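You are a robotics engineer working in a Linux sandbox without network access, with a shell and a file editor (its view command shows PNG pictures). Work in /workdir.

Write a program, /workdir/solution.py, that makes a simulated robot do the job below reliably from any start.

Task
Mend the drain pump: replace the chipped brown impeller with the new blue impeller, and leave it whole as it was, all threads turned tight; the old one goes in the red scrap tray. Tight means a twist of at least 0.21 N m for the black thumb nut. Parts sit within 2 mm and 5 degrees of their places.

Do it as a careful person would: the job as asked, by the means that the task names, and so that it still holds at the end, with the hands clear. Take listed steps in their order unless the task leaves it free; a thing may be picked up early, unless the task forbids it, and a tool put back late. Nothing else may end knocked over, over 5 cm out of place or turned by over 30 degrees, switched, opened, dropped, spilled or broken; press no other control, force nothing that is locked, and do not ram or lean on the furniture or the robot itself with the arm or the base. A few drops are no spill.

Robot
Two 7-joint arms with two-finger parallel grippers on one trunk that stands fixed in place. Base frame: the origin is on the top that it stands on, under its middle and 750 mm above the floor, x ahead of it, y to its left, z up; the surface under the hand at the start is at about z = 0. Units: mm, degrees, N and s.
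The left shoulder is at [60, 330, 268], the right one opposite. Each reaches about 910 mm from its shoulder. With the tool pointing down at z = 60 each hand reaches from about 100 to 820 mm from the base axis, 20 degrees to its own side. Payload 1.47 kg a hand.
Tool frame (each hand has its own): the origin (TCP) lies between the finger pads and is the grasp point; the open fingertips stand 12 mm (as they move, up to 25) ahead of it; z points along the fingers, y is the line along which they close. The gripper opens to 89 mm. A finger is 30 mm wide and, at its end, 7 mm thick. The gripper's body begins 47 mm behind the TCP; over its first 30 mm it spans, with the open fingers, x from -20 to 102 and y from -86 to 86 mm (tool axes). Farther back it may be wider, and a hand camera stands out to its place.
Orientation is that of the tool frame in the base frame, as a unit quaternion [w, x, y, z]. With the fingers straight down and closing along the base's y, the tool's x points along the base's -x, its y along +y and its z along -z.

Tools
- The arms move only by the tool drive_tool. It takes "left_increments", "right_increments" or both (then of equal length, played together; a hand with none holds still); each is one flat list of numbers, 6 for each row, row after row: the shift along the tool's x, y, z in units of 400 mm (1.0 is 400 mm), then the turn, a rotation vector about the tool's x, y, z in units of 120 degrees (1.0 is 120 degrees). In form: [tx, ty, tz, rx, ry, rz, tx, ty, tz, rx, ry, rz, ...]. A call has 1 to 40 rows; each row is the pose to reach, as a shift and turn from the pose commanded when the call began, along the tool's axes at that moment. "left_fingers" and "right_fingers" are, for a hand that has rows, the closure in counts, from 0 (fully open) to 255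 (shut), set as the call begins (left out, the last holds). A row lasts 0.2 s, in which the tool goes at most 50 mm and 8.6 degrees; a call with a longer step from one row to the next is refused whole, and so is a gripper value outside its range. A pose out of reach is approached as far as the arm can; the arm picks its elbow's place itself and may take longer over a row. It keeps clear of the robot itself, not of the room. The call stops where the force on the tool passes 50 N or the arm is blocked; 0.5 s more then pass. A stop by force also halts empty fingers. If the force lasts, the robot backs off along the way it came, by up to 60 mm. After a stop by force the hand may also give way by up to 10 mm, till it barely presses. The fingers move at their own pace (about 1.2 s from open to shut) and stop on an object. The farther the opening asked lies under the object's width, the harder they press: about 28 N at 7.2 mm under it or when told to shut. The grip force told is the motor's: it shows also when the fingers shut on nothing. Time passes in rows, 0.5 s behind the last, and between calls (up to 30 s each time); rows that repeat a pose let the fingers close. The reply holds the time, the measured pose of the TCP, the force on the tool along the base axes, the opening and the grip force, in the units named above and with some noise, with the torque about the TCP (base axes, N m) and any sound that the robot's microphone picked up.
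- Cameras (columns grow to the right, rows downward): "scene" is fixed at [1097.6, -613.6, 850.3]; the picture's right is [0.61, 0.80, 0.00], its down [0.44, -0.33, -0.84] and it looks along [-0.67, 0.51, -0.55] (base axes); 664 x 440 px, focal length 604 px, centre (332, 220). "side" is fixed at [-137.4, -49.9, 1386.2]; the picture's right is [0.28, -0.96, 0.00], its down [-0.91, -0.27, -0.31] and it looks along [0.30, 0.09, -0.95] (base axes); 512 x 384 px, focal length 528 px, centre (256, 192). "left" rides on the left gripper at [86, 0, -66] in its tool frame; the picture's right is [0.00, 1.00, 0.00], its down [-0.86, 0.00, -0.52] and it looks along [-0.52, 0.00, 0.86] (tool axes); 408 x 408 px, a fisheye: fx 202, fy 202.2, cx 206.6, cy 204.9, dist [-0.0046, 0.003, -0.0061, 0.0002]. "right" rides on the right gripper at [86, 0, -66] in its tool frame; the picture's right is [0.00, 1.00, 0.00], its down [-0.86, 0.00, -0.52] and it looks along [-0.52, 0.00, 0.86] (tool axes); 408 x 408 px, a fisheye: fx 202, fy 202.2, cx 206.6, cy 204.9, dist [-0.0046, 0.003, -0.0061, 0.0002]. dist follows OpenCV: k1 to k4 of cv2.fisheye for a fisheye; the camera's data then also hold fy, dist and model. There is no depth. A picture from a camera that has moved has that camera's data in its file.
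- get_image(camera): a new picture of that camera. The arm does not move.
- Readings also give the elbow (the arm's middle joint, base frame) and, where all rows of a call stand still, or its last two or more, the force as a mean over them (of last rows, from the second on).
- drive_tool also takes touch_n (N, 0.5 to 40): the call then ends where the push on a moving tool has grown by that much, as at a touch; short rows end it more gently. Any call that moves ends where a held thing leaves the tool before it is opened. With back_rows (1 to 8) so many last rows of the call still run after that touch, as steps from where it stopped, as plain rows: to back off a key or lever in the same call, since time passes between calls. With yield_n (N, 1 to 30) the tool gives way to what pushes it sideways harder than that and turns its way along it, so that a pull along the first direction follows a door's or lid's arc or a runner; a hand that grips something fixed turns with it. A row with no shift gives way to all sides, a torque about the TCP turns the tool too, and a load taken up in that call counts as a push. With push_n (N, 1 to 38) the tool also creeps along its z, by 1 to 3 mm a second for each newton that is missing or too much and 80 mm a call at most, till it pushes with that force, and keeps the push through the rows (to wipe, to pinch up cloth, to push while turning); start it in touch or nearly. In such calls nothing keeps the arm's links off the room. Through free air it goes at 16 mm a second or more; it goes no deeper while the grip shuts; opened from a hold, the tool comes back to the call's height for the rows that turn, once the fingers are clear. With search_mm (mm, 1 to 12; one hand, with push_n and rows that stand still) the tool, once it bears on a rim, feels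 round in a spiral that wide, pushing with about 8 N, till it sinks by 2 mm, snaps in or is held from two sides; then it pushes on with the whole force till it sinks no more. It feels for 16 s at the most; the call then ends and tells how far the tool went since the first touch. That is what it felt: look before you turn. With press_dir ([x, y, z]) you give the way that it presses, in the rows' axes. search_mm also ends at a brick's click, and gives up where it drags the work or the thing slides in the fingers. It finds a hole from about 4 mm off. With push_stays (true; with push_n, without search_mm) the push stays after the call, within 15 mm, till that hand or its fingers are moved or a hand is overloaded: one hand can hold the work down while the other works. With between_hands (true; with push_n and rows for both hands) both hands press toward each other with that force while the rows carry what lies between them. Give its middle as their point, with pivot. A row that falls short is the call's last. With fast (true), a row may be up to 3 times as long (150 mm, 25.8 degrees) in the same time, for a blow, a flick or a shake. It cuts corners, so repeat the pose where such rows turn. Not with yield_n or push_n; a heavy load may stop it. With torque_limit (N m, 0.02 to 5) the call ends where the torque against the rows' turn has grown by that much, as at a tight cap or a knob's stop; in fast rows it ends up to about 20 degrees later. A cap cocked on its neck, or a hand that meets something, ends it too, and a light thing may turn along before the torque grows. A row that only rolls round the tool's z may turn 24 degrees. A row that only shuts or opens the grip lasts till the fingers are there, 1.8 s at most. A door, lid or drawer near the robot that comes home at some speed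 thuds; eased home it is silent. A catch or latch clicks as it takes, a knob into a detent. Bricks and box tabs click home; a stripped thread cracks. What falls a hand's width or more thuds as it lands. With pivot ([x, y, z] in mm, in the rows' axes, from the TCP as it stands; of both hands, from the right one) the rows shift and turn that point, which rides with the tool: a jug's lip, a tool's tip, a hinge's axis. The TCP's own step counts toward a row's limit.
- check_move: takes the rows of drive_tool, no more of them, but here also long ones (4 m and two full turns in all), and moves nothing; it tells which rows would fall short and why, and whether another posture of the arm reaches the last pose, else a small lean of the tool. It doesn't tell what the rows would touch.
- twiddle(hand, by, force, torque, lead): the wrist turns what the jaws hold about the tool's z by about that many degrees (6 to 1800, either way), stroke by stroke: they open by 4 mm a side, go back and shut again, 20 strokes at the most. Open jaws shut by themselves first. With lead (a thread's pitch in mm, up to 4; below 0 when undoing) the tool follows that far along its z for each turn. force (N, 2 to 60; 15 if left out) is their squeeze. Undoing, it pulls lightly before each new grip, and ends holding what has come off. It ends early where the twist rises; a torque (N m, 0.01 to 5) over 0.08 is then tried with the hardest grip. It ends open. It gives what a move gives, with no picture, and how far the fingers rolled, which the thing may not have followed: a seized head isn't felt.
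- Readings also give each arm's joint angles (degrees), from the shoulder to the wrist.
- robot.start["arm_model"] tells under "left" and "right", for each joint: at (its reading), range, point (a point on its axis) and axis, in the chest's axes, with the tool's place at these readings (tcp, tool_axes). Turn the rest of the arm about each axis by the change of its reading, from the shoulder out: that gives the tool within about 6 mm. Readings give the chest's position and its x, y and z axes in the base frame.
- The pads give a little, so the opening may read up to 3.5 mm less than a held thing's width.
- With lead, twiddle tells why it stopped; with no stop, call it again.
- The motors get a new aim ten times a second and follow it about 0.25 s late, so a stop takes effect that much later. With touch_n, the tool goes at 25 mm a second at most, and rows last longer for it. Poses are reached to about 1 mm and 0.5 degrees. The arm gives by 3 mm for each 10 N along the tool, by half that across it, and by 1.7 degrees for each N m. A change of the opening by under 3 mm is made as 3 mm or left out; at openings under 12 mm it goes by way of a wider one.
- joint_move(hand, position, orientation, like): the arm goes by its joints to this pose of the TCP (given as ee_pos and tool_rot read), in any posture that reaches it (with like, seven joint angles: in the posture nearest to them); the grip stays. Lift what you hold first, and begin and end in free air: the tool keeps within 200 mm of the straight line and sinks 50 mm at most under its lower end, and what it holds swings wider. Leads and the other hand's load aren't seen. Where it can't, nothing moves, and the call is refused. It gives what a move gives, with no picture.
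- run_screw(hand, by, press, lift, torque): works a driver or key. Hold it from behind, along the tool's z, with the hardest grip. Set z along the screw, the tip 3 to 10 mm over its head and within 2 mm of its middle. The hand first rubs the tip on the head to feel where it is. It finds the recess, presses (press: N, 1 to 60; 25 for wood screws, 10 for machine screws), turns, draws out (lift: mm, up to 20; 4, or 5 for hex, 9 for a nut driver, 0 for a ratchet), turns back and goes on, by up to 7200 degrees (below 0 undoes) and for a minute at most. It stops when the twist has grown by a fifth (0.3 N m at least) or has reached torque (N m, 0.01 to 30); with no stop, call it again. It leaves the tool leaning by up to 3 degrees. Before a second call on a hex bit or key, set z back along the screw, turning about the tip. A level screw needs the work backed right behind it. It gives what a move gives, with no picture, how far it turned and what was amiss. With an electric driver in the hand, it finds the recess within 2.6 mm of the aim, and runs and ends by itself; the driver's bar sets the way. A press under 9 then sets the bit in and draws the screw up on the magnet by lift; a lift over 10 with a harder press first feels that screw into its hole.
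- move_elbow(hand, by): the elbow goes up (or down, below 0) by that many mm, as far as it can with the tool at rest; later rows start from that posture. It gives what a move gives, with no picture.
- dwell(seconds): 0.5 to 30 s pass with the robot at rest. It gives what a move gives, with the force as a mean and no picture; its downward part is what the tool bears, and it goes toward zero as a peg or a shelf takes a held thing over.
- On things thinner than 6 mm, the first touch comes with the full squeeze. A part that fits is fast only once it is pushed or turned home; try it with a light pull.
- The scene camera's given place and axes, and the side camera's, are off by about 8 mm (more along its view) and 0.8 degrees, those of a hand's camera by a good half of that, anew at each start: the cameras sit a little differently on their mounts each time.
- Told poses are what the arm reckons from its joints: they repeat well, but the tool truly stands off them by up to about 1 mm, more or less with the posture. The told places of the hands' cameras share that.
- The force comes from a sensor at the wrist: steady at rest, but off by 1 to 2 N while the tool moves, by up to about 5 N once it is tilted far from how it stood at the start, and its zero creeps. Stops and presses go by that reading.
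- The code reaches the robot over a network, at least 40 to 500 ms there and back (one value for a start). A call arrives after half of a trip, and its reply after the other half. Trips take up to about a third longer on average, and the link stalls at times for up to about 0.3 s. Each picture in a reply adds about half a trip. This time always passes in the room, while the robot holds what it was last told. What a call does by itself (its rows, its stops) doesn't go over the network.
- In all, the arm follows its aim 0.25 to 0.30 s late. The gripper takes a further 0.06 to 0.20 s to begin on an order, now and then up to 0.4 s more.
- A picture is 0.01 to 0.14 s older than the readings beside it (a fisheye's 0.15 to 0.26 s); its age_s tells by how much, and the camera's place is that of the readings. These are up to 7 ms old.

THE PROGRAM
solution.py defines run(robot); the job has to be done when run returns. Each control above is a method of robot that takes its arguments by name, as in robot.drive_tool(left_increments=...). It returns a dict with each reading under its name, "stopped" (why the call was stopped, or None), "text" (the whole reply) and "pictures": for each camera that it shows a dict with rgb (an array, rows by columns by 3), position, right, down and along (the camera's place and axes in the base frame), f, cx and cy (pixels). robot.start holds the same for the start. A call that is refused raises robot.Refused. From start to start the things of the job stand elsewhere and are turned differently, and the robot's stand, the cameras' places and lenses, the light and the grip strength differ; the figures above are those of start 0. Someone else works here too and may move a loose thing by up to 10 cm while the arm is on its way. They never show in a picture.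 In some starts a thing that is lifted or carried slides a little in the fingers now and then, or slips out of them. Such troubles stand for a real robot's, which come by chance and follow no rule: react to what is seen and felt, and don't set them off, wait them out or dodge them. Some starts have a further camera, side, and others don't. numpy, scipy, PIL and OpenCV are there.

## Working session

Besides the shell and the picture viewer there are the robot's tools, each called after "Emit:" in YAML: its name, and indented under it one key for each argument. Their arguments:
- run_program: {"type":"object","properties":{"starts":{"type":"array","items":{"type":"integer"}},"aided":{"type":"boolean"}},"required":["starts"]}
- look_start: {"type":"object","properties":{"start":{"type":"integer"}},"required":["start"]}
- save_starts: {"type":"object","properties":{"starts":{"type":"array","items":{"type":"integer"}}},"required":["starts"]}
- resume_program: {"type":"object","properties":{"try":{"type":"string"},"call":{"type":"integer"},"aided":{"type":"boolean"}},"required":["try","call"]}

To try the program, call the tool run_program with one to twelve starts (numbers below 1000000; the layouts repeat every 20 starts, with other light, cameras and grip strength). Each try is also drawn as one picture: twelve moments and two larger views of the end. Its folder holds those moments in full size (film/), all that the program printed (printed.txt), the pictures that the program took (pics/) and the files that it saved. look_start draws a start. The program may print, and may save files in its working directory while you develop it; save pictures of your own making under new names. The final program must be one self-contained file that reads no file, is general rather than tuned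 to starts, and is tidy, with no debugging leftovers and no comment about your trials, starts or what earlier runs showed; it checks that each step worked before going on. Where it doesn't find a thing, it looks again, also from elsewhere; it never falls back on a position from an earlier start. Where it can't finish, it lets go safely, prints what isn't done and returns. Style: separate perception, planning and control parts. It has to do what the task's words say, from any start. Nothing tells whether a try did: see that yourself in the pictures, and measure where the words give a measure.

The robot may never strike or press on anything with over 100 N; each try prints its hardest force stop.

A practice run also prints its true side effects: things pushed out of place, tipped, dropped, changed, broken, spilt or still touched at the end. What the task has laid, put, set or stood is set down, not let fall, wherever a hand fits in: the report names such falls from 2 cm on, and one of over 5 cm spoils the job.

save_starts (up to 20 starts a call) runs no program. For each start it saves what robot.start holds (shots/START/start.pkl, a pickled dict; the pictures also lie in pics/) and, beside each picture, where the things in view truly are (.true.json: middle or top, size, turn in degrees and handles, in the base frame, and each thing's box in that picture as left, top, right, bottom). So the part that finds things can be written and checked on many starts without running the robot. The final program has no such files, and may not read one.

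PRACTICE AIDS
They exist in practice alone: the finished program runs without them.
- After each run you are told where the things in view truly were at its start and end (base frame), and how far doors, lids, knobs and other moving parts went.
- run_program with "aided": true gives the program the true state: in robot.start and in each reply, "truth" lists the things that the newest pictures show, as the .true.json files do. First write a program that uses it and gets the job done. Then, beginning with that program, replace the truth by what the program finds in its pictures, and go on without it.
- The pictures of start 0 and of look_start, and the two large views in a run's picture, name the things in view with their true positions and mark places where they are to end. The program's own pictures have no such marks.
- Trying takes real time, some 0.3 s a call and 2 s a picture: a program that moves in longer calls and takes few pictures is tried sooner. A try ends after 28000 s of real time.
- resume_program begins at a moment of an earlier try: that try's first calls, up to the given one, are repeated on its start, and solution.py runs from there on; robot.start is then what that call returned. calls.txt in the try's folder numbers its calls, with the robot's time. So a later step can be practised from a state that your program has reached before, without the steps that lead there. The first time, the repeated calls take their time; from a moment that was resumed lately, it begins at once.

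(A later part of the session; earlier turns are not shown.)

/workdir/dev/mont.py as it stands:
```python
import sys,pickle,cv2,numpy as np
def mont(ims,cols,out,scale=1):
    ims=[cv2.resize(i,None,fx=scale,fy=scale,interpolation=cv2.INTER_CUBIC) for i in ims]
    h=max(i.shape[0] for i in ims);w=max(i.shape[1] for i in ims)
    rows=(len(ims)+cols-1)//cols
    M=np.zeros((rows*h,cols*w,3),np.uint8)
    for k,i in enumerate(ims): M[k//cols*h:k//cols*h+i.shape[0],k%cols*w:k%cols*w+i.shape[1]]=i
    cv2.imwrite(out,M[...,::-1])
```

```bash
cd /workdir; cat src/g_job.py
```

```text
# =============================================================================
# Control: looking for things
# =============================================================================

SURVEY_SPOTS = ((300, -110), (300, 130), (250, -200), (260, 210), (380, 0))
SURVEY_Z, WIDE_HEIGHT, PUMP_HOVER_Z = 310.0, 210.0, 152.0


class Lookout:
    """Moves the camera about and keeps the scene up to date."""

    def __init__(self, hand, scene):
        self.hand, self.scene = hand, scene
        self.has_bearings = False

    def survey(self):
        """Find the pump, the board and the tray from above; gives the views."""
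        scene, views = self.scene, []
        yaws = yaw_of(scene.pump) + span(-30, 30, 6) if self.has_bearings else range(0, 360, 6)
        for x, y in SURVEY_SPOTS:
            views.append(self.hand.look_from(pointing_down(x, y, SURVEY_Z, 0)))
            if len(views) > 1 and self.map_table(views, find_pump(views, scene.pump_shape(), yaws)):
                break
        if scene.pump is None or scene.board is None or scene.tray is None:
            raise Setback("the pump, the board or the tray is not to be seen")
        return views

    def map_table(self, views, pump):
        """Note what the views show; tells whether they show all."""
        found = {"pump": pump,
                 "board": find_rectangle(views, BOARD, "wood", SURE_MATCH),
                 "tray": find_rectangle(views, TRAY, "red", GOOD_MATCH)}
        for name, pose in found.items():
            if pose is not None:
                setattr(self.scene, name, pose)
        self.scene.note_open_table(views)
        return all(pose is not None for pose in found.values())

    def get_bearings(self):
        """Survey the table, then find on the pump how the camera sits on the hand."""
        hand, scene, shape = self.hand, self.scene, self.scene.pump_shape()
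        hand.mount[:], scene.pump = 0, None
        wide = self.survey()
        reachable = (tool for tool in calibration_poses(scene, hand.skin()) if hand.can_reach(tool))
        close = [hand.look_from(tool) for tool in islice(reachable, 4)]
        usable = [view for view in wide if follow_pump(view, shape, scene.pump) is not None]
        if len(close) < 3:
            raise Setback("the hand can't look at the pump from enough sides")
        pump = calibrate(usable + close, shape, scene.pump)
        if min(agreement([view], shape, pump) for view in close) < SURE_MATCH:
            raise Setback("the views of the pump don't agree")
        scene.open_table[:] = False
        self.map_table(wide + close, pump)
        self.has_bearings = True

    def look_at(self, spot, height, part=None):
        options = viewpoints(self.scene, part, spot, height, self.hand.skin())
        tools = self.hand.choose(options, list, "a place to look from")
        return [self.hand.look_from(tool) for tool in tools]

    def update_pump(self, view, without):
        pose = follow_pump(view, self.scene.pump_shape(without), self.scene.pump)
        if pose is None:
            raise Setback("the pump didn't show where it stood")
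        self.scene.pump = pose

    def update_tray(self):
        for height in (90, WIDE_HEIGHT):
            views = self.look_at(apply(self.scene.tray, 15 * Z), height)
            pose = find_rectangle(views, TRAY, "red", GOOD_MATCH)
            if pose is not None:
                self.scene.tray = pose
                return
        raise Setback("the tray didn't show where it stood")

    def likely_spots(self, part):
        """Where to look for a loose part: where it was, then wherever its colour shows."""
        scene, kind = self.scene, part.kind
        if part.pose is not None:
            part.trace = scene.middle_of(part)
            yield part.trace
        seat = (scene.pump @ part.seat)[:3, 3]
        trace = scene.board[:3, 3] if part.trace is None else part.trace
        if np.linalg.norm(trace[:2] - seat[:2]) < 30:
            yield np.r_[seat[:2], kind.peg_z + kind.middle]
        for centre in spread([trace, *(pose[:3, 3] for pose in (scene.pump, scene.board, scene.tray))],
                             120, 4):
            views = self.look_at(np.r_[centre[:2], 20], WIDE_HEIGHT, part)
            views = [scene.around(view, part) for view in views]
            yield from sight_part(views, scene, part, centre, 280)[:3]

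    def locate(self, part):
        """Find a loose part, which may have fallen onto its pegs; gives the close views."""
        scene = self.scene
        for spot in self.likely_spots(part):
            views = self.look_at(spot, 57 + part.kind.bulk, part)
            part.pose = None
            if np.linalg.norm(spot[:2] - (scene.pump @ part.seat)[:2, 3]) < 20:
                lifts = [find_on_pegs(view, scene, part) for view in views]
                if None not in lifts and np.ptp(lifts) < 2 and max(lifts) < part.kind.on_z - part.seat[2, 3]:
                    part.mounted, part.lift = True, np.mean(lifts)
                    return views
            views = [scene.around(view, part) for view in views]
            part.pose = find_part(views, scene, part, spot, 50)
            if part.pose is not None:
                return views
        raise Setback(f"the {part.kind.name} is not to be seen")

    def inspect(self, part, grips=None):
        """From above a mounted part, see the pump and how high the part sits on it.

        Gives the tool pose that takes the part.
        """
        hand, scene, kind = self.hand, self.scene, part.kind

        def poses_of(grip):
            tool = scene.pose_of(part) @ inverse(grip)
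            return shift(z=max(HOVER, PUMP_HOVER_Z - tool[2, 3])) @ tool, tool

        grips = grips or grips_on_pump(scene, part, usual_grips(kind))
        for first in range(0, len(grips), max(1, len(grips) // 3)):
            grip = hand.choose(grips[first:], poses_of, f"the {kind.name}")
            hand.travel(poses_of(grip)[0], kind.width + SPARE_OPENING)
            view = hand.look()
            self.update_pump(view.behind(kind.shape, scene.pose_of(part)), without=part)
            lift = find_on_pegs(view, scene, part)
            if lift is not None:
                part.lift = lift
                return poses_of(grip)[1]
        part.trace, part.mounted = scene.middle_of(part), False
        raise Setback(f"the {kind.name} is not on its place")


# =============================================================================
# Control: the job
# =============================================================================

ATTEMPTS = 8
SEATED = 1.3
THREAD_PITCH, TIGHTENING_TORQUE = 1.0, 0.32


class Job:
    def __init__(self, robot):
        readings = dict(robot.start)
        self.scene = Scene()
        self.holder = Holder(robot, readings)
        self.hand = Worker(robot, readings, self.scene, self.holder)
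        self.lookout = Lookout(self.hand, self.scene)
        self.failed_picks, self.holds_tried = [], 0

    def steps(self):
        scene = self.scene
        first, second = scene.nuts
        return [("make room for the left arm", self.make_room),
                ("find the pump, the board and the tray", self.lookout.get_bearings),
                ("find the blue impeller", self.lookout.locate, scene.new),
                ("take off the first thumb nut", self.set_aside, first),
                ("take off the second thumb nut", self.set_aside, second),
                ("take off the cover", self.set_aside, scene.cover),
                ("put the brown impeller in the scrap tray", self.scrap, scene.old),
                ("fit the blue impeller", self.install, scene.new),
                ("put the cover back", self.install, scene.cover),
                ("screw on the first thumb nut", self.install, first),
                ("screw on the second thumb nut", self.install, second),
                ("check that the first thumb nut is still tight", self.install, first)]

    def run(self):
        steps = self.steps()
        while steps and self.persevere(*steps[0]):
            steps.pop(0)
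        self.persevere("take the hands clear", self.withdraw)
        print("Not done: " + "; ".join(step[0] for step in steps) if steps else "The pump is mended.")

    def persevere(self, name, action, *arguments):
        for attempt in range(ATTEMPTS):
            try:
                if attempt:
                    self.recover()
                action(*arguments)
                return True
            except Setback as setback:
                print(f"Trying to {name}: {setback}.")
        return False

    def recover(self):
        """After a setback: get the hands clear of the work and empty, and look round anew."""
        hand = self.hand
        if hand.feel(hand.aim @ shift(z=-50), 12, step=5) and hand.part:
            self.leave(mounted=False)
        if self.lookout.has_bearings:
            self.clear_hands()
            if hand.part:
                self.park()
            self.lookout.survey()

    def make_room(self):
        self.holder.make_room()
        self.hand.travel(pointing_down(*STAND_BY, 0))
        self.holder.rest()

    def clear_hands(self):
        self.holder.ease_off()
        self.hand.stand_by()
        self.holder.stow()

    def withdraw(self):
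        if self.hand.part:
            self.recover()
        self.clear_hands()

    # Taking parts off, up and aside

    def set_aside(self, part):
        if not part.mounted:
            self.lookout.locate(part)
        if part.mounted or within(self.scene.pump, 95, 70, self.scene.middle_of(part)):
            self.take(part)
            self.park()
            self.lookout.locate(part)

    def scrap(self, part):
        if not part.mounted:
            self.lookout.locate(part)
        if not self.lies_in_tray(part):
            self.take(part)
            self.lookout.update_tray()
            self.set_down(tray_places(self.scene, part.kind, self.hand.grip, self.hand.width))
            self.lookout.locate(part)
        if not self.lies_in_tray(part):
            raise Setback(f"the {part.kind.name} doesn't lie in the tray")
        self.clear_hands()

    def lies_in_tray(self, part):
        middle = self.scene.middle_of(part)
        return within(self.scene.tray, 52, 42, middle) and middle[2] < 30

    def take(self, part):
        if not part.mounted:
            self.pick_up(part)
        elif part.kind is THUMB_NUT:
            self.unscrew(part)
        elif part.kind is PUMP_COVER:
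            self.lift_off(part)
        else:
            self.pull_off(part)

    def unscrew(self, nut):
        hand = self.hand
        for _ in range(10):
            hand.reach_down(self.lookout.inspect(nut))
            hand.twiddle(by=-1800, force=30, lead=-THREAD_PITCH, torque=0.8)
            if abs(hand.opening - nut.kind.width) < 4:
                hand.note_hold(nut, grip_of(nut.kind, 0))
                self.draw_off(20, mounted=True)
                return
            hand.back_off(25)
        raise Setback("the thumb nut doesn't come off")

    def lift_off(self, part):
        self.hand.reach_down(self.lookout.inspect(part))
        self.hand.grasp(part, part.kind.width)
        self.draw_off(part.kind.peg_z + 8 - self.hand.held_pose[2, 3], mounted=True)

    def pull_off(self, impeller):
        hand, holder, scene = self.hand, self.holder, self.scene
        self.lookout.inspect(impeller)
        hand.stand_by()
        options = holds(scene)[self.holds_tried % 5:][:5]
        self.holds_tried += 2
        tool, grip = next((hold for hold in options if holder.get_ready(hold[0])), (None, None))
        if tool is None:
            raise Setback("the right hand can't get at the pump")
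        hand.stand_by(wrist_roll(scene.pump @ inverse(grip)))
        holder.bear_down(tool)
        hand.reach_down(self.lookout.inspect(impeller, [grip]))
        hand.grasp(impeller, impeller.kind.width)
        if not hand.strain(1, SHAFT_Z - DECK_Z + 2):
            self.leave(mounted=True)
            raise Setback("the impeller doesn't come off its shaft")
        self.draw_off(20, mounted=True)
        self.clear_hands()

    def draw_off(self, distance, mounted):
        """Draw the held part out along the fingers, making sure that it comes freely."""
        hand, kind = self.hand, self.hand.part.kind
        if hand.feel(hand.aim @ shift(z=-distance), 10, step=4):
            self.leave(mounted)
            raise Setback(f"the {kind.name} doesn't come away freely")

    def leave(self, mounted):
        """Let go of a part that is stuck, where it is."""
        part = self.hand.part
        part.pose, part.mounted = self.hand.let_go(), mounted

    def pick_up(self, part, views=()):
        """Take a loose part. Tells whether it is then held fit to go on the pump."""
        hand, scene, kind = self.hand, self.scene, part.kind

        def poses_of(option):
            tool = part.pose @ inverse(option[0])
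            return tool @ shift(z=-HOVER), tool

        def untried(option):
            return all(max(difference(poses_of(option)[1], tool)) > 15 for tool in self.failed_picks)

        fit_grips = [(grip, kind.width) for grip in grips_on_table(scene, part)[:12]]
        options = chain(fit_grips, any_grips(scene, part, righting=part is not scene.old))
        option = hand.choose(filter(untried, options), poses_of, f"the {kind.name}")
        hand.travel(poses_of(option)[0], option[1] + SPARE_OPENING)
        pose = follow_part([*views, scene.around(hand.look(), part)], scene, part)
        self.failed_picks.append(poses_of(option)[1])
        if pose is None:
            raise Setback(f"the {kind.name} no longer lies where it was seen")
        part.pose = pose
        hand.reach_down(poses_of(option)[1])
        hand.grasp(part, option[1])
        hand.measure_grip(may_have_slid=False)
        self.draw_off(15 if tilt_of(hand.aim) > 165 else HOVER, mounted=False)
        self.failed_picks.pop()
        return any(option is fit for fit in fit_grips)

    def park(self):
        hand = self.hand
        self.set_down(parking_places(self.scene, hand.part.kind, hand.grip, hand.width))

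    def set_down(self, places):
        hand, part = self.hand, self.hand.part
        over = shift(z=LONGEST_SLIDE + 12)
        tool = hand.choose(places, lambda tool: (over @ tool, tool), "a place to put it down")
        hand.travel(over @ tool)
        if not hand.feel(shift(z=-12) @ tool, TOUCH_FORCE) or (hand.pose - tool)[2, 3] > LONGEST_SLIDE:
            self.scene.no_parking[cells(apply(tool, hand.skin()[hand.skin()[:, 2] > 0]))] = True
            raise Setback(f"the {part.kind.name} didn't come to rest at the height of the ground")
        hand.let_go()
        part.pose = tool @ hand.grip

    # Putting parts on

    def fetch(self, part):
        """Get a loose part into the hand, first setting it upright and clear if need be."""
        for _ in range(5):
            views = self.lookout.locate(part)
            if part.mounted or self.pick_up(part, views):
                return
            self.park()
        raise Setback(f"the {part.kind.name} won't be set upright")

    def install(self, part):
        if not part.mounted:
            self.fetch(part)
        if not part.mounted:
            self.offer(part)
        if part.kind is THUMB_NUT:
            self.screw_down(part)
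        elif part.kind is NEW_IMPELLER:
            self.press_home(part)
        self.lookout.inspect(part)
        if part.lift > SEATED:
            self.take(part)
            raise Setback(f"the {part.kind.name} stood {part.lift:.1f} mm above its seat")

    def offer(self, part):
        """Bring the held part over its pegs, put it onto them and let go."""
        hand, scene, kind = self.hand, self.scene, part.kind

        def tool_at(z, grip):
            return scene.pump @ shift(z=z - part.seat[2, 3]) @ part.seat @ inverse(grip)

        clear_z = STUD_Z + LONGEST_SLIDE + 5
        hand.grip = hand.choose(grips_on_pump(scene, part, alike_grips(kind, hand.grip)),
                                lambda grip: (tool_at(clear_z, grip), tool_at(kind.on_z, grip)),
                                f"the place of the {kind.name}")
        hand.travel(tool_at(clear_z, hand.grip))
        self.lookout.update_pump(hand.measure_grip(may_have_slid=True), without=part)
        if hand.feel(tool_at(kind.peg_z + 6, hand.grip), TOUCH_FORCE, step=5):
            raise Setback(f"the {kind.name} met something above its place")
        self.lookout.update_pump(hand.measure_grip(may_have_slid=True), without=part)
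        hand.settle(tool_at(kind.peg_z + 4, hand.grip))

        hand.feel(shift(z=part.seat[2, 3] - 4 - hand.held_pose[2, 3]) @ hand.aim, kind.push, step=1)
        if hand.held_pose[2, 3] > kind.on_z:
            hand.push(kind.push + 2, search_mm=3)
        if hand.held_pose[2, 3] > kind.on_z:
            raise Setback(f"the {kind.name} didn't go onto its place")
        part.lift = max(0, hand.let_go()[2, 3] - part.seat[2, 3])
        part.mounted = True

    def press_home(self, impeller):
        """Press the impeller down on its shaft with the shut fingertips."""
        hand = self.hand
        tool = self.lookout.inspect(impeller)
        hand.set_fingers(0)
        tool = shift(z=DECK_Z + IMPELLER_HEIGHT + fingertip_reach(0) - tool[2, 3]) @ tool
        hand.settle(shift(z=impeller.lift + 8) @ tool)
        if not hand.feel(shift(z=-8) @ tool, TOUCH_FORCE):
            raise Setback("the fingertips didn't meet the impeller")
        hand.strain(-1, SHAFT_Z - DECK_Z + 5)
        hand.back_off(30)

    def screw_down(self, nut):
        for _ in range(10):
            self.hand.reach_down(self.lookout.inspect(nut))
            stopped = self.hand.twiddle(by=1800, force=20, lead=THREAD_PITCH, torque=TIGHTENING_TORQUE)
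            self.hand.back_off(25)
            if "torque asked for" in stopped:
                return
        self.take(nut)
        raise Setback("the thumb nut doesn't come tight")


def run(robot):
    Job(robot).run()
```

```bash
cd /workdir; cat src/a_geometry.py src/b_models.py
```

```text
"""Mend the drain pump: exchange its impeller and close it up again.

The left hand does the work and its camera does the seeing; the right hand holds
the pump down while the old impeller is pulled. Units: mm, degrees, N, s. Poses
are 4 x 4 matrices in the base frame unless their name says otherwise.
"""
import copy
from dataclasses import dataclass, replace
from functools import cache, cached_property
from itertools import chain, islice, product

import cv2
import numpy as np
from scipy import ndimage
from scipy.spatial.transform import Rotation

# =============================================================================
# Geometry
# =============================================================================

X, Y, Z = np.eye(3)


def shift(x=0.0, y=0.0, z=0.0):
    pose = np.eye(4)
    pose[:3, 3] = x, y, z
    return pose


def turn(x=0.0, y=0.0, z=0.0):
    """A rotation, given as a rotation vector in degrees."""
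    pose = np.eye(4)
    pose[:3, :3] = cv2.Rodrigues(np.radians([x, y, z]))[0]
    return pose


def standing(x, y, z, yaw=0.0):
    return shift(x, y, z) @ turn(z=yaw)


def pointing_down(x, y, z, yaw):
    """A tool pose with the fingers down; its camera lies toward yaw + 180."""
    return standing(x, y, z, yaw) @ turn(y=180)


def inverse(pose):
    result = np.eye(4)
    result[:3, :3] = pose[:3, :3].T
    result[:3, 3] = -pose[:3, :3].T @ pose[:3, 3]
    return result


def apply(pose, points):
    return np.asarray(points, float) @ pose[:3, :3].T + pose[:3, 3]


def rotation_vector(pose):
    return Rotation.from_matrix(pose[:3, :3]).as_rotvec(degrees=True)


def unit(vectors):
    return vectors / np.maximum(np.linalg.norm(vectors, axis=-1, keepdims=True), 1e-9)


def wrap(angle, period=360.0):
    return (angle + period / 2) % period - period / 2


def azimuth(vector):
    return np.degrees(np.arctan2(vector[1], vector[0]))


def yaw_of(pose):
    """Heading of an upright part, or of a tool that points down."""
    return azimuth(pose[:3, 1]) - 90


def tilt_of(pose):
    """How far a pose's z axis leans from straight up."""
    return np.degrees(np.arccos(np.clip(pose[2, 2], -1, 1)))


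def apart(a, b):
    """Horizontal distance between two poses."""
    return np.linalg.norm(a[:2, 3] - b[:2, 3])


def difference(a, b):
    """The distance and the angle between two poses."""
    step = inverse(a) @ b
    return np.linalg.norm(step[:3, 3]), np.linalg.norm(rotation_vector(step))


def span(low, high, step):
    """Evenly spread values from low to high, at most a step apart."""
    return np.linspace(low, high, int(np.ceil((high - low) / step - 1e-6)) + 1)


def lattice(xs, ys, zs):
    return np.stack(np.meshgrid(xs, ys, zs, indexing="ij"), axis=-1).reshape(-1, 3).astype(float)


def disc_lattice(radius, step, zs=(0,)):
    points = lattice(span(-radius, radius, step), span(-radius, radius, step), zs)
    return points[np.hypot(points[:, 0], points[:, 1]) <= radius + step / 2]


# =============================================================================
# Perception: models of the things
# =============================================================================

EDGE_SPACING = 2.0


def _line(start, end, face, other_face, spacing):
    """Edge samples, as rows of: point, tangent and the normals of the two faces."""
    length = np.linalg.norm(end - start)
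    count = max(2, int(length / spacing))
    edges = np.empty((count, 4, 3))
    edges[:, 0] = start + (np.arange(count)[:, None] + 0.5) / count * (end - start)
    edges[:, 1:] = (end - start) / length, face, other_face
    return edges


def _circle(radius, z, face, side, spacing):
    count = max(14, int(2 * np.pi * radius / spacing))
    angle = np.arange(count) * 2 * np.pi / count
    radial = np.c_[np.cos(angle), np.sin(angle), np.zeros(count)]
    edges = np.empty((count, 4, 3))
    edges[:, 0] = radius * radial + z * Z
    edges[:, 1] = np.cross(Z, radial)
    edges[:, 2] = face
    edges[:, 3] = radial if side else face
    return edges


def _slab(origin, rays, low, high):
    """Where rays enter and leave the space between two parallel planes."""
    rays = np.where(np.abs(rays) < 1e-9, 1e-9, rays)
    a, b = (low - origin) / rays, (high - origin) / rays
    return np.minimum(a, b), np.maximum(a, b)


class Box:
    def __init__(self, xs, ys, zs, edges=True, spacing=EDGE_SPACING):
        self.bounds = np.sort(np.array([xs, ys, zs], float), axis=1)
        lines = [np.empty((0, 4, 3))]
        for along in range(3 if edges else 0):
            u, v = (along + 1) % 3, (along + 2) % 3
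            for i in (0, 1):
                for j in (0, 1):
                    ends = np.empty((2, 3))
                    ends[:, along] = self.bounds[along]
                    ends[:, u], ends[:, v] = self.bounds[u, i], self.bounds[v, j]
                    lines.append(_line(*ends, np.eye(3)[u] * (2 * i - 1),
                                       np.eye(3)[v] * (2 * j - 1), spacing))
        self.fixed_edges = np.concatenate(lines)

    def edges(self, eye):
        return self.fixed_edges

    def crossing(self, origin, rays):
        near, far = _slab(origin, rays, self.bounds[:, 0], self.bounds[:, 1])
        return near.max(axis=1), far.min(axis=1)

    def skin(self, step):
        points = lattice(*[span(*ends, step) for ends in self.bounds])
        return points[np.isclose(points[..., None], self.bounds).any(axis=(1, 2))]


class Cylinder:
    """A cylinder along z; hole is the radius of a bore that shows in its ends.

    Bevelled rims get short normals, so that they show only as part of the outline.
    """

    def __init__(self, radius, zs, hole=0.0, edges=True, bevelled=False, spacing=EDGE_SPACING):
        self.radius, self.zs, self.spacing, self.has_edges = radius, zs, spacing, edges
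        rims = [np.empty((0, 4, 3))]
        for z, face in zip(zs, (-Z, Z)):
            if edges:
                rims.append(_circle(radius, z, face, True, spacing))
                rims[-1][:, 2:] *= 0.1 if bevelled else 1
            if hole:
                rims.append(_circle(hole, z, face, False, spacing))
        self.fixed_edges = np.concatenate(rims)

    def edges(self, eye):
        distance = np.hypot(eye[0], eye[1])
        lines = [self.fixed_edges]
        if self.has_edges and distance > 1.5 * self.radius:
            for sign in (-1, 1):
                angle = np.arctan2(eye[1], eye[0]) + sign * np.arccos(self.radius / distance)
                rim = self.radius * np.array([np.cos(angle), np.sin(angle), 0])
                facing = unit(eye - rim)
                lines.append(_line(rim + self.zs[0] * Z, rim + self.zs[1] * Z,
                                   facing, -facing, 1.5 * self.spacing))
        return np.concatenate(lines)

    def crossing(self, origin, rays):
        near, far = _slab(origin[2], rays[:, 2], *self.zs)
        a = np.maximum((rays[:, :2] ** 2).sum(axis=1), 1e-12)
        b = rays[:, :2] @ origin[:2]
        disc = b * b - a * (origin[:2] @ origin[:2] - self.radius ** 2)
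        root = np.sqrt(np.maximum(disc, 0))
        return (np.where(disc > 0, np.maximum(near, (-b - root) / a), np.inf),
                np.minimum(far, (-b + root) / a))

    def skin(self, step):
        rings = [(self.radius, z) for z in span(*self.zs, step)]
        rings += [(radius, z) for radius in span(0, self.radius, step)[:-1] for z in self.zs]
        return np.concatenate([_circle(radius, z, Z, False, step)[:, 0] for radius, z in rings])


class Mark:
    """Lines drawn on a flat face: they show, but hide nothing."""

    def __init__(self, edges):
        self.fixed_edges = edges

    @classmethod
    def circle(cls, radius, z, face=Z, spacing=EDGE_SPACING):
        return cls(_circle(radius, z, face, False, spacing))

    @classmethod
    def square(cls, half, z, face):
        corners = [np.array([half * i, half * j, z])
                   for i, j in ((1, 1), (-1, 1), (-1, -1), (1, -1))]
        return cls(np.concatenate([_line(corners[i - 1], corners[i], face, face, 1.2)
                                   for i in range(4)]))

    def edges(self, eye):
        return self.fixed_edges

    def crossing(self, origin, rays):
        return np.full(len(rays), np.inf), np.zeros(len(rays))

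    def skin(self, step):
        return np.empty((0, 3))


class Shape:
    """A set of solids, each with its pose in the shape's frame."""

    def __init__(self, *solids):
        self.solids = [s if isinstance(s, tuple) else (s, np.eye(4)) for s in solids]

    def plus(self, other, pose):
        return Shape(*self.solids, *[(solid, pose @ at) for solid, at in other.solids])

    @cache
    def skin(self, step=2.5):
        """Points all over the solids' faces."""
        return np.concatenate([apply(at, solid.skin(step)) for solid, at in self.solids])

    def hides(self, eye, points, slack=0.8):
        """Which points lie behind a solid, or inside one, as seen from the eye."""
        distance = np.linalg.norm(points - eye, axis=1)
        rays = (points - eye) / distance[:, None]
        hidden = np.zeros(len(points), bool)
        for solid, at in self.solids:
            near, far = solid.crossing(apply(inverse(at), eye), rays @ at[:3, :3])
            hidden |= (near < distance - slack) & (far > near + 0.3) & (far > 0)
        return hidden

    def visible_edges(self, eye):
        """Points and tangents of the edges that show clearly from the eye."""
        parts = []
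        for solid, at in self.solids:
            edges = solid.edges(apply(inverse(at), eye)) @ at[:3, :3].T
            edges[:, 0] += at[:3, 3]
            parts.append(edges)
        edges = np.concatenate(parts)
        facing = np.einsum("nij,nj->ni", edges[:, 2:], unit(eye - edges[:, 0]))
        outline = (facing.max(axis=1) > 0) & (facing.min(axis=1) <= 0)
        crease = facing.min(axis=1) > 0.3
        edges = edges[outline | crease]
        edges = edges[~self.hides(eye, edges[:, 0])]
        return edges[:, 0], edges[:, 1]


DECK_Z, SHAFT_Z, SLEEVE_Z, STUD_Z = 72.0, 88.0, 106.0, 118.0
STUD_XS = (52.0, -58.0)
PLATE_Z, BOARD_Z, TRAY_FLOOR_Z = 8.0, 8.0, 4.0
IMPELLER_HEIGHT = 19.0

PUMP = Shape(
    Box((-84.7, 84.7), (-59.7, 59.7), (0, PLATE_Z), spacing=5),
    Box((-38, 38), (-27, 58), (14, 46), edges=False),
    Box((-39, 39), (19, 55), (10, 53), edges=False),
    Box((-69.5, -30), (-11.75, 11.75), (66, 71.9), spacing=3),
    Box((30, 63.6), (-11.75, 11.75), (66, 71.9), spacing=3),
    Cylinder(36.7, (66, DECK_Z)),
    Mark.circle(28.5, DECK_Z + 0.4),
    Mark.circle(31.8, DECK_Z + 0.4),
    Box((-3.2, 3.2), (-3.2, 3.2), (DECK_Z, SHAFT_Z), edges=False),
    *[(Cylinder(2.5, (DECK_Z, STUD_Z)), shift(x)) for x in STUD_XS])

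COVER = Shape(
    Cylinder(35.8, (0, 5)),
    Cylinder(31, (5, 23)),
    Cylinder(28, (23, 25.9), edges=False),
    Mark.circle(28, 26),
    Cylinder(13.6, (26, 52.3), hole=10.75),
    (Cylinder(9.9, (28, 56.7)), shift(z=13.5) @ turn(x=90)),
    Box((-58, 52), (-3, 3), (0, 24), edges=False),
    *[(Cylinder(8.9, (0, 34.1), hole=2.85), shift(x)) for x in STUD_XS])

NUT = Shape(
    Cylinder(7, (0, 7), hole=3, spacing=1.2),
    Cylinder(13.8, (7, 16), bevelled=True, spacing=1.2),
    Mark.circle(13, 6.2, -Z, 1.2),
    Mark.circle(13, 17, Z, 1.2),
    Mark.circle(3, 17, Z, 1.2))

IMPELLER = Shape(
    Cylinder(22.9, (0, 3), spacing=1.5),
    Cylinder(9.3, (3, 19), spacing=1.5),
    Mark.square(4, 19, Z),
    Mark.square(4, 0, -Z),
    *[(Box((9, 22.6), (-1.5, 1.5), (3, 19)), turn(z=yaw)) for yaw in (0, 90, 180, 270)])

TRAY = Shape(*[Box(xs, ys, (0, 30), spacing=5) for xs, ys in (
    ((-65, 65), (52, 55)), ((-65, 65), (-55, -52)),
    ((62, 65), (-55, 55)), ((-65, -62), (-55, 55)))])

BOARD = Shape(Box((-85, 85), (-95, 95), (0, BOARD_Z), spacing=5))


def fingertip_reach(opening):
    """How far the fingertips stand ahead of the TCP."""
    return np.sqrt(55 ** 2 - (opening / 2 - 8.9) ** 2) - 30


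@cache
def fingers_shape(opening):
    """The fingers and their links in the tool frame, a little oversize."""
    tip, pad = fingertip_reach(opening), opening / 2
    return Shape(*[Box(xs, side * np.array(ys), zs, edges=False) for side in (-1, 1)
                   for xs, ys, zs in (((-16, 16), (pad - 1.2, pad + 9), (tip - 60, tip + 1.5)),
                                      ((-17, 17), (pad, pad + 17), (tip - 60, tip - 14)),
                                      ((-22, 22), (pad, pad + 50), (tip - 80, tip - 33)))])


@cache
def hand_skin(opening):
    """Points all over a hand and its wrist, in the tool frame."""
    tip, pad = fingertip_reach(opening), opening / 2
    fingers = Shape(*[Box(xs, side * np.array(ys), zs, edges=False) for side in (-1, 1)
                      for xs, ys, zs in (((-15, 15), (pad, pad + 7), (tip - 16, tip)),
                                         ((-16, 16), (pad, pad + 15), (tip - 36, tip - 16)),
                                         ((-20, 20), (pad, pad + 25), (tip - 48, tip - 36)),
                                         ((-20, 20), (pad, pad + 41), (-47, tip - 48)))])
    body = Shape(Box((-23, 107), (-45, 45), (-110, -47), edges=False),
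                 Box((-20, 20), (-86, 86), (-77, -47), edges=False))
    return np.concatenate([fingers.skin(6), body.skin(9), Cylinder(60, (-350, -77)).skin(13)])


@dataclass(frozen=True, eq=False)
class Kind:
    """What a loose part looks like, how it is taken and how it goes on the pump."""

    name: str
    shape: Shape
    colour: str
    bulk: float        # radius of the patch of colour that it shows
    middle: float      # height of its bulk over its underside
    period: float      # turn about its axis after which it looks the same; 0 if round
    grip_z: float      # height on its axis at which the jaws take it
    grip_depth: float  # how far that point lies ahead of the TCP
    grip_step: float   # turn about its axis from one way to take it to the next
    width: float       # the opening that holds it
    peg_z: float       # height of the tips of the pegs that it goes on
    push: float        # the force with which it is put on them
    on_z: float        # its underside sinks below this height under that force
    knobs: tuple       # frames and widths of the round features that can be pinched across


THUMB_NUT = Kind(
    "thumb nut", NUT, "black", bulk=13, middle=11, period=0,
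    grip_z=12, grip_depth=16, grip_step=15, width=27, peg_z=STUD_Z, push=6, on_z=114.5,
    knobs=((shift(z=12), 27.6), (shift(z=9), 27.6)))
PUMP_COVER = Kind(
    "cover", COVER, "grey", bulk=32, middle=18, period=360,
    grip_z=44, grip_depth=18, grip_step=15, width=28.8, peg_z=STUD_Z, push=8, on_z=76,
    knobs=((shift(z=44), 27.2), (shift(z=2.5), 71.6), (shift(z=14), 62),
           (shift(0, -48, 13.5) @ turn(x=90), 19.8), *((shift(x, 0, 17), 17.8) for x in STUD_XS)))
NEW_IMPELLER = Kind(
    "blue impeller", IMPELLER, "blue", bulk=21, middle=8, period=90,
    grip_z=11, grip_depth=16, grip_step=90, width=45.6, peg_z=SHAFT_Z, push=16, on_z=84.5,
    knobs=((shift(z=2), 45.8), (shift(z=10), 45.4)))
OLD_IMPELLER = replace(NEW_IMPELLER, name="brown impeller", colour="brown")
```

```bash
cd /workdir; cat src/c_fit.py; cat dev/P.py; cat dev/wrap.py
```

```text
# =============================================================================
# Perception: pictures, and fitting models to their edges
# =============================================================================

PICTURE_RADIUS = 216
GRIPPER_BODY_ROW = 308
EDGE_CONTRAST = 2.5
MOUNT_SIGMA = np.array([5.0, 5.0, 6.0, 0.7, 0.7, 0.7])

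# Pictures are balanced so that the table top has TABLE_RGB. A colour is then a
# hue, its tolerance, a range of saturation and a range of brightness.
TABLE_RGB = np.float32([0.33, 0.26, 0.45])
COLOURS = {
    "table": (262, 24, (0.24, 0.65), (0.10, 1.00)),
    "wood": (30, 9, (0.25, 0.52), (0.20, 1.50)),
    "red": (3, 9, (0.42, 1.00), (0.12, 1.50)),
    "metal": (0, 180, (0.00, 0.26), (0.02, 2.50)),
    "blue": (218, 13, (0.35, 1.00), (0.07, 1.20)),
    "brown": (29, 10, (0.48, 0.90), (0.07, 0.58)),
    "grey": (0, 180, (0.00, 0.20), (0.04, 0.68)),
    "black": (0, 180, (0.00, 0.20), (0.02, 0.37)),
}


def colour_mask(hsv, colour):
    hue, tolerance, saturation, brightness = COLOURS[colour]
    return ((np.abs(wrap(hsv[..., 0] - hue)) <= tolerance)
            & (hsv[..., 1] >= saturation[0]) & (hsv[..., 1] <= saturation[1])
            & (hsv[..., 2] >= brightness[0]) & (hsv[..., 2] <= brightness[1]))


class View:
    """One picture of the hand camera.

    `mount` corrects the told camera by a shift and a turn in its own axes; all
    views share the one array.
    """

    def __init__(self, picture, tool, opening, mount):
        self.tool, self.mount = tool, mount
        self.told = shift(*picture["position"])
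        self.told[:3, :3] = Rotation.from_matrix(np.column_stack(
            [picture["right"], picture["down"], picture["along"]])).as_matrix()
        self.focal = np.array([picture["f"], picture.get("fy", picture["f"])])
        self.centre = np.array([picture["cx"], picture["cy"]])
        self.distortion = np.r_[np.asarray(picture["dist"], float)[::-1], 1]
        self.smooth = cv2.GaussianBlur(np.array(picture["rgb"], np.float32), (0, 0), 0.6)
        self.blockers = Shape().plus(fingers_shape(round(opening)), tool)

    def from_tool(self):
        """This view with the tool's frame in place of the base frame."""
        view = copy.copy(self)
        view.tool, view.told = np.eye(4), inverse(self.tool) @ self.told
        view.blockers = Shape().plus(self.blockers, inverse(self.tool))
        return view

    def behind(self, shape, pose):
        """This view, knowing that a further shape stands in it."""
        view = copy.copy(self)
        view.blockers = self.blockers.plus(shape, pose)
        return view

    def camera(self, mount=None):
        mount = self.mount if mount is None else mount
        return self.told @ shift(*mount[:3]) @ turn(*mount[3:])

    @property
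    def eye(self):
        return self.camera()[:3, 3]

    def project(self, points, mount=None):
        local = apply(inverse(self.camera(mount)), points)
        radius = np.maximum(np.hypot(local[..., 0], local[..., 1]), 1e-9)
        angle = np.arctan2(radius, local[..., 2])
        bent = angle * np.polyval(self.distortion, np.minimum(angle, 1.5) ** 2)
        return self.centre + local[..., :2] * (bent / radius)[..., None] * self.focal

    def at_height(self, pixels, z):
        """The points at height z that pixels show."""
        offset = (np.asarray(pixels) - self.centre) / self.focal
        angle = bent = np.maximum(np.linalg.norm(offset, axis=-1, keepdims=True), 1e-9)
        for _ in range(4):
            angle = bent / np.polyval(self.distortion, angle ** 2)
        rays = np.concatenate([np.sin(angle) * offset / bent, np.cos(angle)], axis=-1)
        rays = rays @ self.camera()[:3, :3].T
        return self.eye + rays * ((z - self.eye[2]) / np.minimum(rays[..., 2], -0.05))[..., None]

    def shows(self, points):
        """Which points lie in the picture and not behind the hand or another blocker."""
        pixels = self.project(points)
        shown = ((np.linalg.norm(pixels - self.centre, axis=1) < PICTURE_RADIUS)
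                 & (pixels > 4).all(axis=1) & (pixels[:, 0] < self.smooth.shape[1] - 5)
                 & (pixels[:, 1] < GRIPPER_BODY_ROW))
        shown[shown] = ~self.blockers.hides(self.eye, points[shown])
        return shown

    def sample(self, image, points):
        """An image's values where it shows the points; NaN where it doesn't."""
        shown = self.shows(points)
        columns, rows = np.rint(self.project(points[shown])).astype(int).T
        values = np.full(len(points), np.nan)
        values[shown] = image[rows, columns]
        return values

    @cached_property
    def hsv(self):
        table = colour_mask(cv2.cvtColor(self.smooth / 255, cv2.COLOR_RGB2HSV), "table")
        gain = TABLE_RGB / np.median(self.smooth[table], axis=0) if table.sum() > 500 else 1 / 255
        return cv2.cvtColor(self.smooth * np.float32(gain), cv2.COLOR_RGB2HSV)

    def mask(self, colour):
        return colour_mask(self.hsv, colour)

    def patch_sizes(self, colour):
        """For each pixel, the angle out to the rim of its patch of that colour."""
        mask = ndimage.binary_closing(self.mask(colour), iterations=2)
        holes, count = ndimage.label(~mask)
        mask |= (np.bincount(holes.ravel()) < 250)[holes]
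        mask[GRIPPER_BODY_ROW:] = False
        return cv2.distanceTransform(mask.astype(np.uint8), cv2.DIST_L2, 5) / self.focal[0]

    def model_edges(self, shape, pose):
        """A shape's visible edge points, with their pixels and their normals there."""
        points, tangents = shape.visible_edges(apply(inverse(pose), self.eye))
        placed = apply(pose, points)
        pixels = self.project(placed)
        along = self.project(apply(pose, points + 0.2 * tangents)) - pixels
        distance = np.linalg.norm(placed - self.eye, axis=1)
        end_on = np.linalg.norm(along, axis=1) < 0.2 * 0.3 * self.focal[0] / distance
        keep = self.shows(placed) & ~end_on
        return points[keep], pixels[keep], unit(along[keep, ::-1] * [1, -1])

    def nearest_edges(self, pixels, normals, reach):
        """Offsets along the normals to the picture's edges, and how clear these are."""
        steps = np.arange(-reach - 1, reach + 1.01, 0.5)
        grid = pixels[:, None] + steps[None, :, None] * normals[:, None]
        sideways = normals[:, None, ::-1] * [1, -1]
        profile = sum(cv2.remap(self.smooth, (grid + side * sideways).astype(np.float32), None,
                                cv2.INTER_LINEAR) for side in (-0.8, 0, 0.8)) / 3
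        slope = np.linalg.norm(profile[:, 2:] - profile[:, :-2], axis=2)
        before, here, after = slope[:, :-2], slope[:, 1:-1], slope[:, 2:]
        steps = steps[2:-2]
        merit = np.sqrt(here) * np.exp(-(steps / reach) ** 2) * ((here >= before) & (here > after))
        best = np.arange(len(pixels)), merit.argmax(axis=1)
        bend = np.minimum(before[best] - 2 * here[best] + after[best], -1e-6)
        offset = steps[best[1]] + np.clip(0.25 * (before[best] - after[best]) / bend, -0.25, 0.25)
        clarity = here[best] ** 2 / (here[best] ** 2 + (2 * EDGE_CONTRAST) ** 2)
        return offset, clarity * (merit[best] > 0)

    @cached_property
    def edge_maps(self):
        """Edge strength for each of 8 directions, spread by a pixel or two."""
        dx, dy = (cv2.Sobel(self.smooth, cv2.CV_32F, *order, scale=1 / 8)
                  for order in ((1, 0), (0, 1)))
        total = (dx ** 2 + dy ** 2).sum(axis=2) + 1e-6
        maps = []
        for angle in np.arange(8, dtype=np.float32) * np.pi / 8:
            energy = ((dx * np.cos(angle) + dy * np.sin(angle)) ** 2).sum(axis=2)
            strength = energy / (energy + (3 * EDGE_CONTRAST) ** 2) * (energy / total) ** 3
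            maps.append(cv2.GaussianBlur(cv2.dilate(strength, np.ones((2, 2))), (0, 0), 1.0))
        return np.stack(maps)


def slide(views, shape, pose, offsets):
    """Try a shape at each of many small offsets (base axes): best score and pose."""
    scores, count = np.zeros(len(offsets)), 10
    for view in views:
        points, pixels, normals = view.model_edges(shape, pose)
        keep = slice(None, None, max(1, len(points) // 150))
        placed, pixels, normals = apply(pose, points[keep]), pixels[keep], normals[keep]
        flow = np.stack([view.project(placed + axis) - pixels for axis in (X, Y, Z)])
        moved = pixels + np.tensordot(offsets, flow, axes=1)
        moved = np.clip(np.rint(moved), 0, view.edge_maps.shape[1] - 1).astype(int)
        direction = np.rint(np.arctan2(normals[:, 1], normals[:, 0]) * 8 / np.pi).astype(int) % 8
        scores += view.edge_maps[direction, moved[..., 1], moved[..., 0]].sum(axis=1)
        count += len(pixels)
    return scores.max() / count, shift(*offsets[scores.argmax()]) @ pose


def best_slides(views, shape, poses, offsets, count):
    tried = sorted((slide(views, shape, pose, offsets) for pose in poses), key=lambda t: -t[0])
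    return [pose for _, pose in tried[:count]]


def nudged(pose, change):
    """A pose shifted and turned about its own origin, along the base axes."""
    result = turn(*change[3:6]) @ pose
    result[:3, 3] = pose[:3, 3] + change[:3]
    return result


def solve(residuals, start, sigma, rounds):
    """Robust Gauss-Newton with a prior around zero; a sigma of 0 holds a value."""
    value, free = start.copy(), np.flatnonzero(sigma)
    for _ in range(rounds):
        errors, weights, scale = residuals(value)
        jacobian = np.stack([(residuals(value + step)[0] - errors) / 0.02
                             for step in 0.02 * np.eye(len(value))[free]], axis=1)
        weights = weights / (1 + (errors / scale) ** 2) ** 2
        normal = jacobian.T @ (jacobian * weights[:, None]) + np.diag(sigma[free] ** -2.0)
        slope = jacobian.T @ (weights * errors) + value[free] / sigma[free] ** 2
        value[free] -= np.linalg.solve(normal, slope)
    return value


def fit(views, shape, pose, sigma, reaches=(4, 3, 2, 2), with_mount=False):
    """Refine a pose on the edges in the views, and if asked the camera's mount too.

    sigma tells how far each of x, y, z and the turns about them may be off.
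    """
    mount = views[0].mount
    value = np.r_[np.zeros(6), mount]
    sigma = np.r_[sigma, MOUNT_SIGMA * with_mount]
    for reach in reaches:
        matches, clarities = [], []
        for view in views:
            points, pixels, normals = view.model_edges(shape, nudged(pose, value))
            if len(points):
                offset, clarity = view.nearest_edges(pixels, normals, reach)
                matches.append((view, points, pixels + offset[:, None] * normals, normals))
                clarities.append(clarity)
        if not matches:
            break

        def residuals(trial):
            placed = nudged(pose, trial)
            errors = [((view.project(apply(placed, points), trial[6:]) - found) * normals).sum(1)
                      for view, points, found, normals in matches]
            return np.concatenate(errors), np.concatenate(clarities), 0.6 * reach

        value = solve(residuals, value, sigma, rounds=2)
        mount[:] = value[6:]
    return nudged(pose, value)


def agreement(views, shape, pose):
    """The share of a shape's visible edges that the pictures bear out."""
    support, count = 0.0, 10.0
    for view in views:
        points, pixels, normals = view.model_edges(shape, pose)
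        if len(points):
            offset, clarity = view.nearest_edges(pixels, normals, 2.5)
            support += (clarity * np.exp(-(offset / 1.2) ** 2)).sum()
            count += len(points)
    return support / count


def edge_count(views, shape, pose):
    return sum(len(view.model_edges(shape, pose)[0]) for view in views)


def colour_share(views, kind, pose):
    """The share of a part's outline that is filled with its colour."""
    points = apply(pose, kind.shape.skin(6))
    points += 0.15 * (apply(pose, kind.middle * Z) - points)
    values = np.concatenate([view.sample(view.mask(kind.colour), points) for view in views])
    return np.nansum(values) / (np.isfinite(values).sum() + 5)


def calibrate(views, shape, pose):
    """Find the camera's mount from several views of one standing thing; gives its pose."""
    corners = lattice((-60, 60), (-40, 40), (0, 120))
    pixels = []
    for view in views:
        guesses = [pose @ turn(z=yaw) for yaw in (-4, -2, 0, 2, 4)]
        seen = best_slides([view], shape, guesses, disc_lattice(18, 1.5), 1)[0]
        pixels.append(view.project(apply(fit([view], shape, seen, (5, 5, 6, 1, 1, 3)), corners)))

    def residuals(trial):
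        placed = apply(nudged(pose, trial), corners)
        errors = np.ravel([view.project(placed, trial[6:]) for view in views]) - np.ravel(pixels)
        return errors, np.ones(len(errors)), 20

    mount = views[0].mount
    value = solve(residuals, np.r_[np.zeros(6), mount], np.r_[20, 20, 0, 0, 0, 10, MOUNT_SIGMA], 3)
    mount[:] = value[6:]
    return fit(views, shape, nudged(pose, value), (5, 5, 0, 0, 0, 3), (3, 3, 2, 2, 2), True)


import sys,glob,pickle,os,time,json
exec(compile(''.join(open(f).read() for f in sorted(glob.glob('/workdir/src/[a-h]_*.py'))),'src','exec'))
from mont import mont
np.set_printoptions(precision=2,suppress=True,linewidth=200)
def load(run): return [s for s in pickle.load(open(f'/workdir/runs/{run}/shots.pkl','rb')) if s['cam']=='left']
def toolpose(r,h='left'):
    T=shift(*r[h+'_ee_pos']); T[:3,:3]=Rotation.from_quat(np.roll(r[h+'_tool_rot'],-1)).as_matrix(); return T
def mkview(s,mount):
    v=View(s['pic'],toolpose(s['read']),s['read']['left_opening'],mount); v.rgb=np.ascontiguousarray(s['pic']['rgb']); return v
def th(s,name): return [t for t in (s['truth'] or []) if name in t['name'] and 'centre' in t]
def overlay(view,shape,pose,k=4,half=None,col=(0,255,0)):
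    im=cv2.resize(view.rgb,None,fx=k,fy=k,interpolation=cv2.INTER_CUBIC)
    _,px,n=view.model_edges(shape,pose)
    for p in px: cv2.circle(im,tuple(np.rint((p+0.5)*k-0.5).astype(int).tolist()),1,col,-1)
    if half:
        c=((px.min(0)+px.max(0))/2) if len(px) else np.array([204,204]); c=np.clip(c,half,408-half).astype(int)
        im=im[(c[1]-half)*k:(c[1]+half)*k,(c[0]-half)*k:(c[0]+half)*k]
    return im
def whole(nuts=(0,1)):
    s=PUMP.plus(COVER,shift(z=DECK_Z))
    for i in nuts: s=s.plus(NUT,shift(STUD_XS[i],0,SLEEVE_Z))
    return s
MOUNTS={'0':[-0.9,-2.77,-3.61,-0.07,0.35,0.39],'4':[4.83,2.66,3.73,0.02,0.27,0.06],'8':[1.27,3.08,3.24,0.34,-0.12,-0.12],'14':[-0.13,0.33,-3.45,-0.2,0.1,-0.22],'22':[2.74,4.39,-5.11,0.05,0.07,0.06],'25':[-0.6,6.61,3.82,-0.41,0.29,0.16]}
def starttruth(k):
    T={}
    for f in glob.glob(f'/workdir/shots/{k}/pics/*.true.json'):
        d=json.load(open(f)); d=d if isinstance(d,list) else d.get('things',d)
        for t in d: T.setdefault(t['name'],t)
    return T


# ---------------- dev wrapper ----------------
import time, pickle, builtins, traceback, functools
_log = open('log.txt', 'w'); _t0 = time.time(); _shots = []; _n = [0]; _job = []
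def log(*a): builtins.print(*a, file=_log, flush=True)
def print(*a):
    builtins.print(*a); log('!!', '#%d' % _n[0], *a)
def _p(T):
    if T is None: return 'None'
    return '[%.1f %.1f %.1f] y%.1f t%.1f' % (*T[:3, 3], wrap(yaw_of(T)), tilt_of(T))
class Spy:
    def __init__(s, robot): s.r = robot; s.start = robot.start; s.Refused = robot.Refused; s.last = dict(robot.start)
    def __getattr__(s, name):
        def call(**k):
            if _n[0] > MAXCALLS or time.time() - _t0 > MAXWALL: raise RuntimeError('watchdog')
            h = k.get('hand') or ('right' if 'right_increments' in k else 'left')
            rows = len(k.get(h + '_increments', [])) // 6
            opts = ' '.join('%s=%s' % (a, np.round(np.array(v, float), 2).tolist()) for a, v in k.items() if not a.endswith('increments') and a not in ('hand', 'camera', 'orientation'))
            _n[0] += 1
            try: r = getattr(s.r, name)(**k)
            except s.Refused as e:
                log('#%d' % _n[0], name, h, opts, 'REFUSED', e); raise
            s.last.update(r); l = s.last
            text = ' | '.join(x for x in r['text'].split('\n') if not x.startswith(('left', 'right', 'chest', 't:')))
            if name == 'check_move':
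                log('#%d check %s %d %s' % (_n[0], h[0], rows, r['text'].replace('\n', ' | ')[:230])); return r
            if name == 'get_image':
                _shots.append(dict(tag='#%d' % _n[0], cam='left', pic=r['pictures']['left'], truth=r.get('truth'), read={a: v for a, v in l.items() if a not in ('pictures', 'truth', 'arm_model')}))
                log('#%d pic%d' % (_n[0], len(_shots) - 1), '; '.join('%s %s %d %d' % (t['name'].replace('black thumb ', '').replace('pump ', '').replace(' impeller', '').replace('chipped ', '').replace('new ', ''), ','.join('%d' % x for x in t['centre']), t['yaw'], t['tilt']) for t in r.get('truth') or [] if 'centre' in t and any(w in t['name'] for w in ('nut', 'impeller', 'cover', 'motor'))))
                return r
            T = shift(*l[h + '_ee_pos']); T[:3, :3] = Rotation.from_quat(np.roll(l[h + '_tool_rot'], -1)).as_matrix()
            log('#%d t%.0f w%d %s %s%d %s ->' % (_n[0], l['t'], time.time() - _t0, name[:5], h[0].upper(), rows, opts), _p(T), 'F', l[h + '_contact_force'], 'Tz', l[h + '_torque'][2], 'op', l[h + '_opening'], 'J %d %d %d' % tuple(l[h + '_joint angles'][j] for j in (0, 2, 6)), ('RF %s' % l['right_contact_force']) if h == 'left' and _job and _job[0].holder.at_pump else '', text.replace('the force on the tool changed by as much as was asked', 'TOUCH').replace("; the commanded pose now lies on the row's line, as far along as the tool got", '').replace('stopped in ', '').replace(' (%s hand)' % h, '')[:200])
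            return r
        return call
def _spy(name, fmt):
    f = globals()[name]
    @functools.wraps(f)
    def g(*a, **k):
        t = time.process_time(); r = f(*a, **k); log('  *', name, fmt(r, *a, **k), '%.1fs' % (time.process_time() - t)); return r
    globals()[name] = g
def _ag(views, shape, T): return '' if T is None else 'ag ' + ' '.join('%.2f' % agreement([v], shape, T) for v in views)
_spy('find_pump', lambda r, v, s, y: _p(r) + _ag(v, s, r))
_spy('calibrate', lambda r, v, s, p: _p(r) + _ag(v, s, r) + ' mount %s' % v[0].mount.round(2).tolist())
_spy('follow_pump', lambda r, v, s, p: _p(r) + _ag([v], s, r))
_spy('find_rectangle', lambda r, v, s, c, l: c + _p(r) + _ag(v, s, r))
_spy('find_part', lambda r, v, sc, p, n, rad: p.kind.name + _p(r) + _ag(v, p.kind.shape, r))
_spy('follow_part', lambda r, v, sc, p: p.kind.name + _p(r) + _ag(v, p.kind.shape, r))
_spy('sight_part', lambda r, v, sc, p, n, rad: p.kind.name + str(np.round(r).astype(int).tolist()))
_spy('find_on_pegs', lambda r, v, sc, p: '%s %s' % (p.kind.name, r if r is None else '%.1f' % r + _ag([v.behind(sc.pump_shape(p), sc.pump)], p.kind.shape, sc.pump @ shift(z=r) @ p.seat)))
_spy('find_in_hand', lambda r, v, k, g, m: '%s slid=%s %s -> %s %s world %s' % (k.name, m, _p(g), _p(r), _ag([v.from_tool()], k.shape, r), _p(None if r is None else v.tool @ r)))
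_persevere = Job.persevere
def _pers(self, name, *a):
    log('==', name, '#%d' % _n[0], 'w%d' % (time.time() - _t0))
    sc = self.scene
    pickle.dump(dict(mount=self.hand.mount, pump=sc.pump, board=sc.board, tray=sc.tray, open=np.packbits(sc.open_table), parts=[(p.mounted, p.lift, p.pose, p.trace) for p in sc.parts]), open('state_%d.pkl' % _n[0], 'wb'))
    return _persevere(self, name, *a)
Job.persevere = _pers
MAXCALLS, MAXWALL = 1300, 5400
def main(job): job.run()
def run(robot):
    try:
        job = Job(Spy(robot)); _job.append(job); main(job)
    except Exception:
        log(traceback.format_exc()); builtins.print(traceback.format_exc()[-600:])
    finally:
        pickle.dump(_shots, open('shots.pkl', 'wb'))
```

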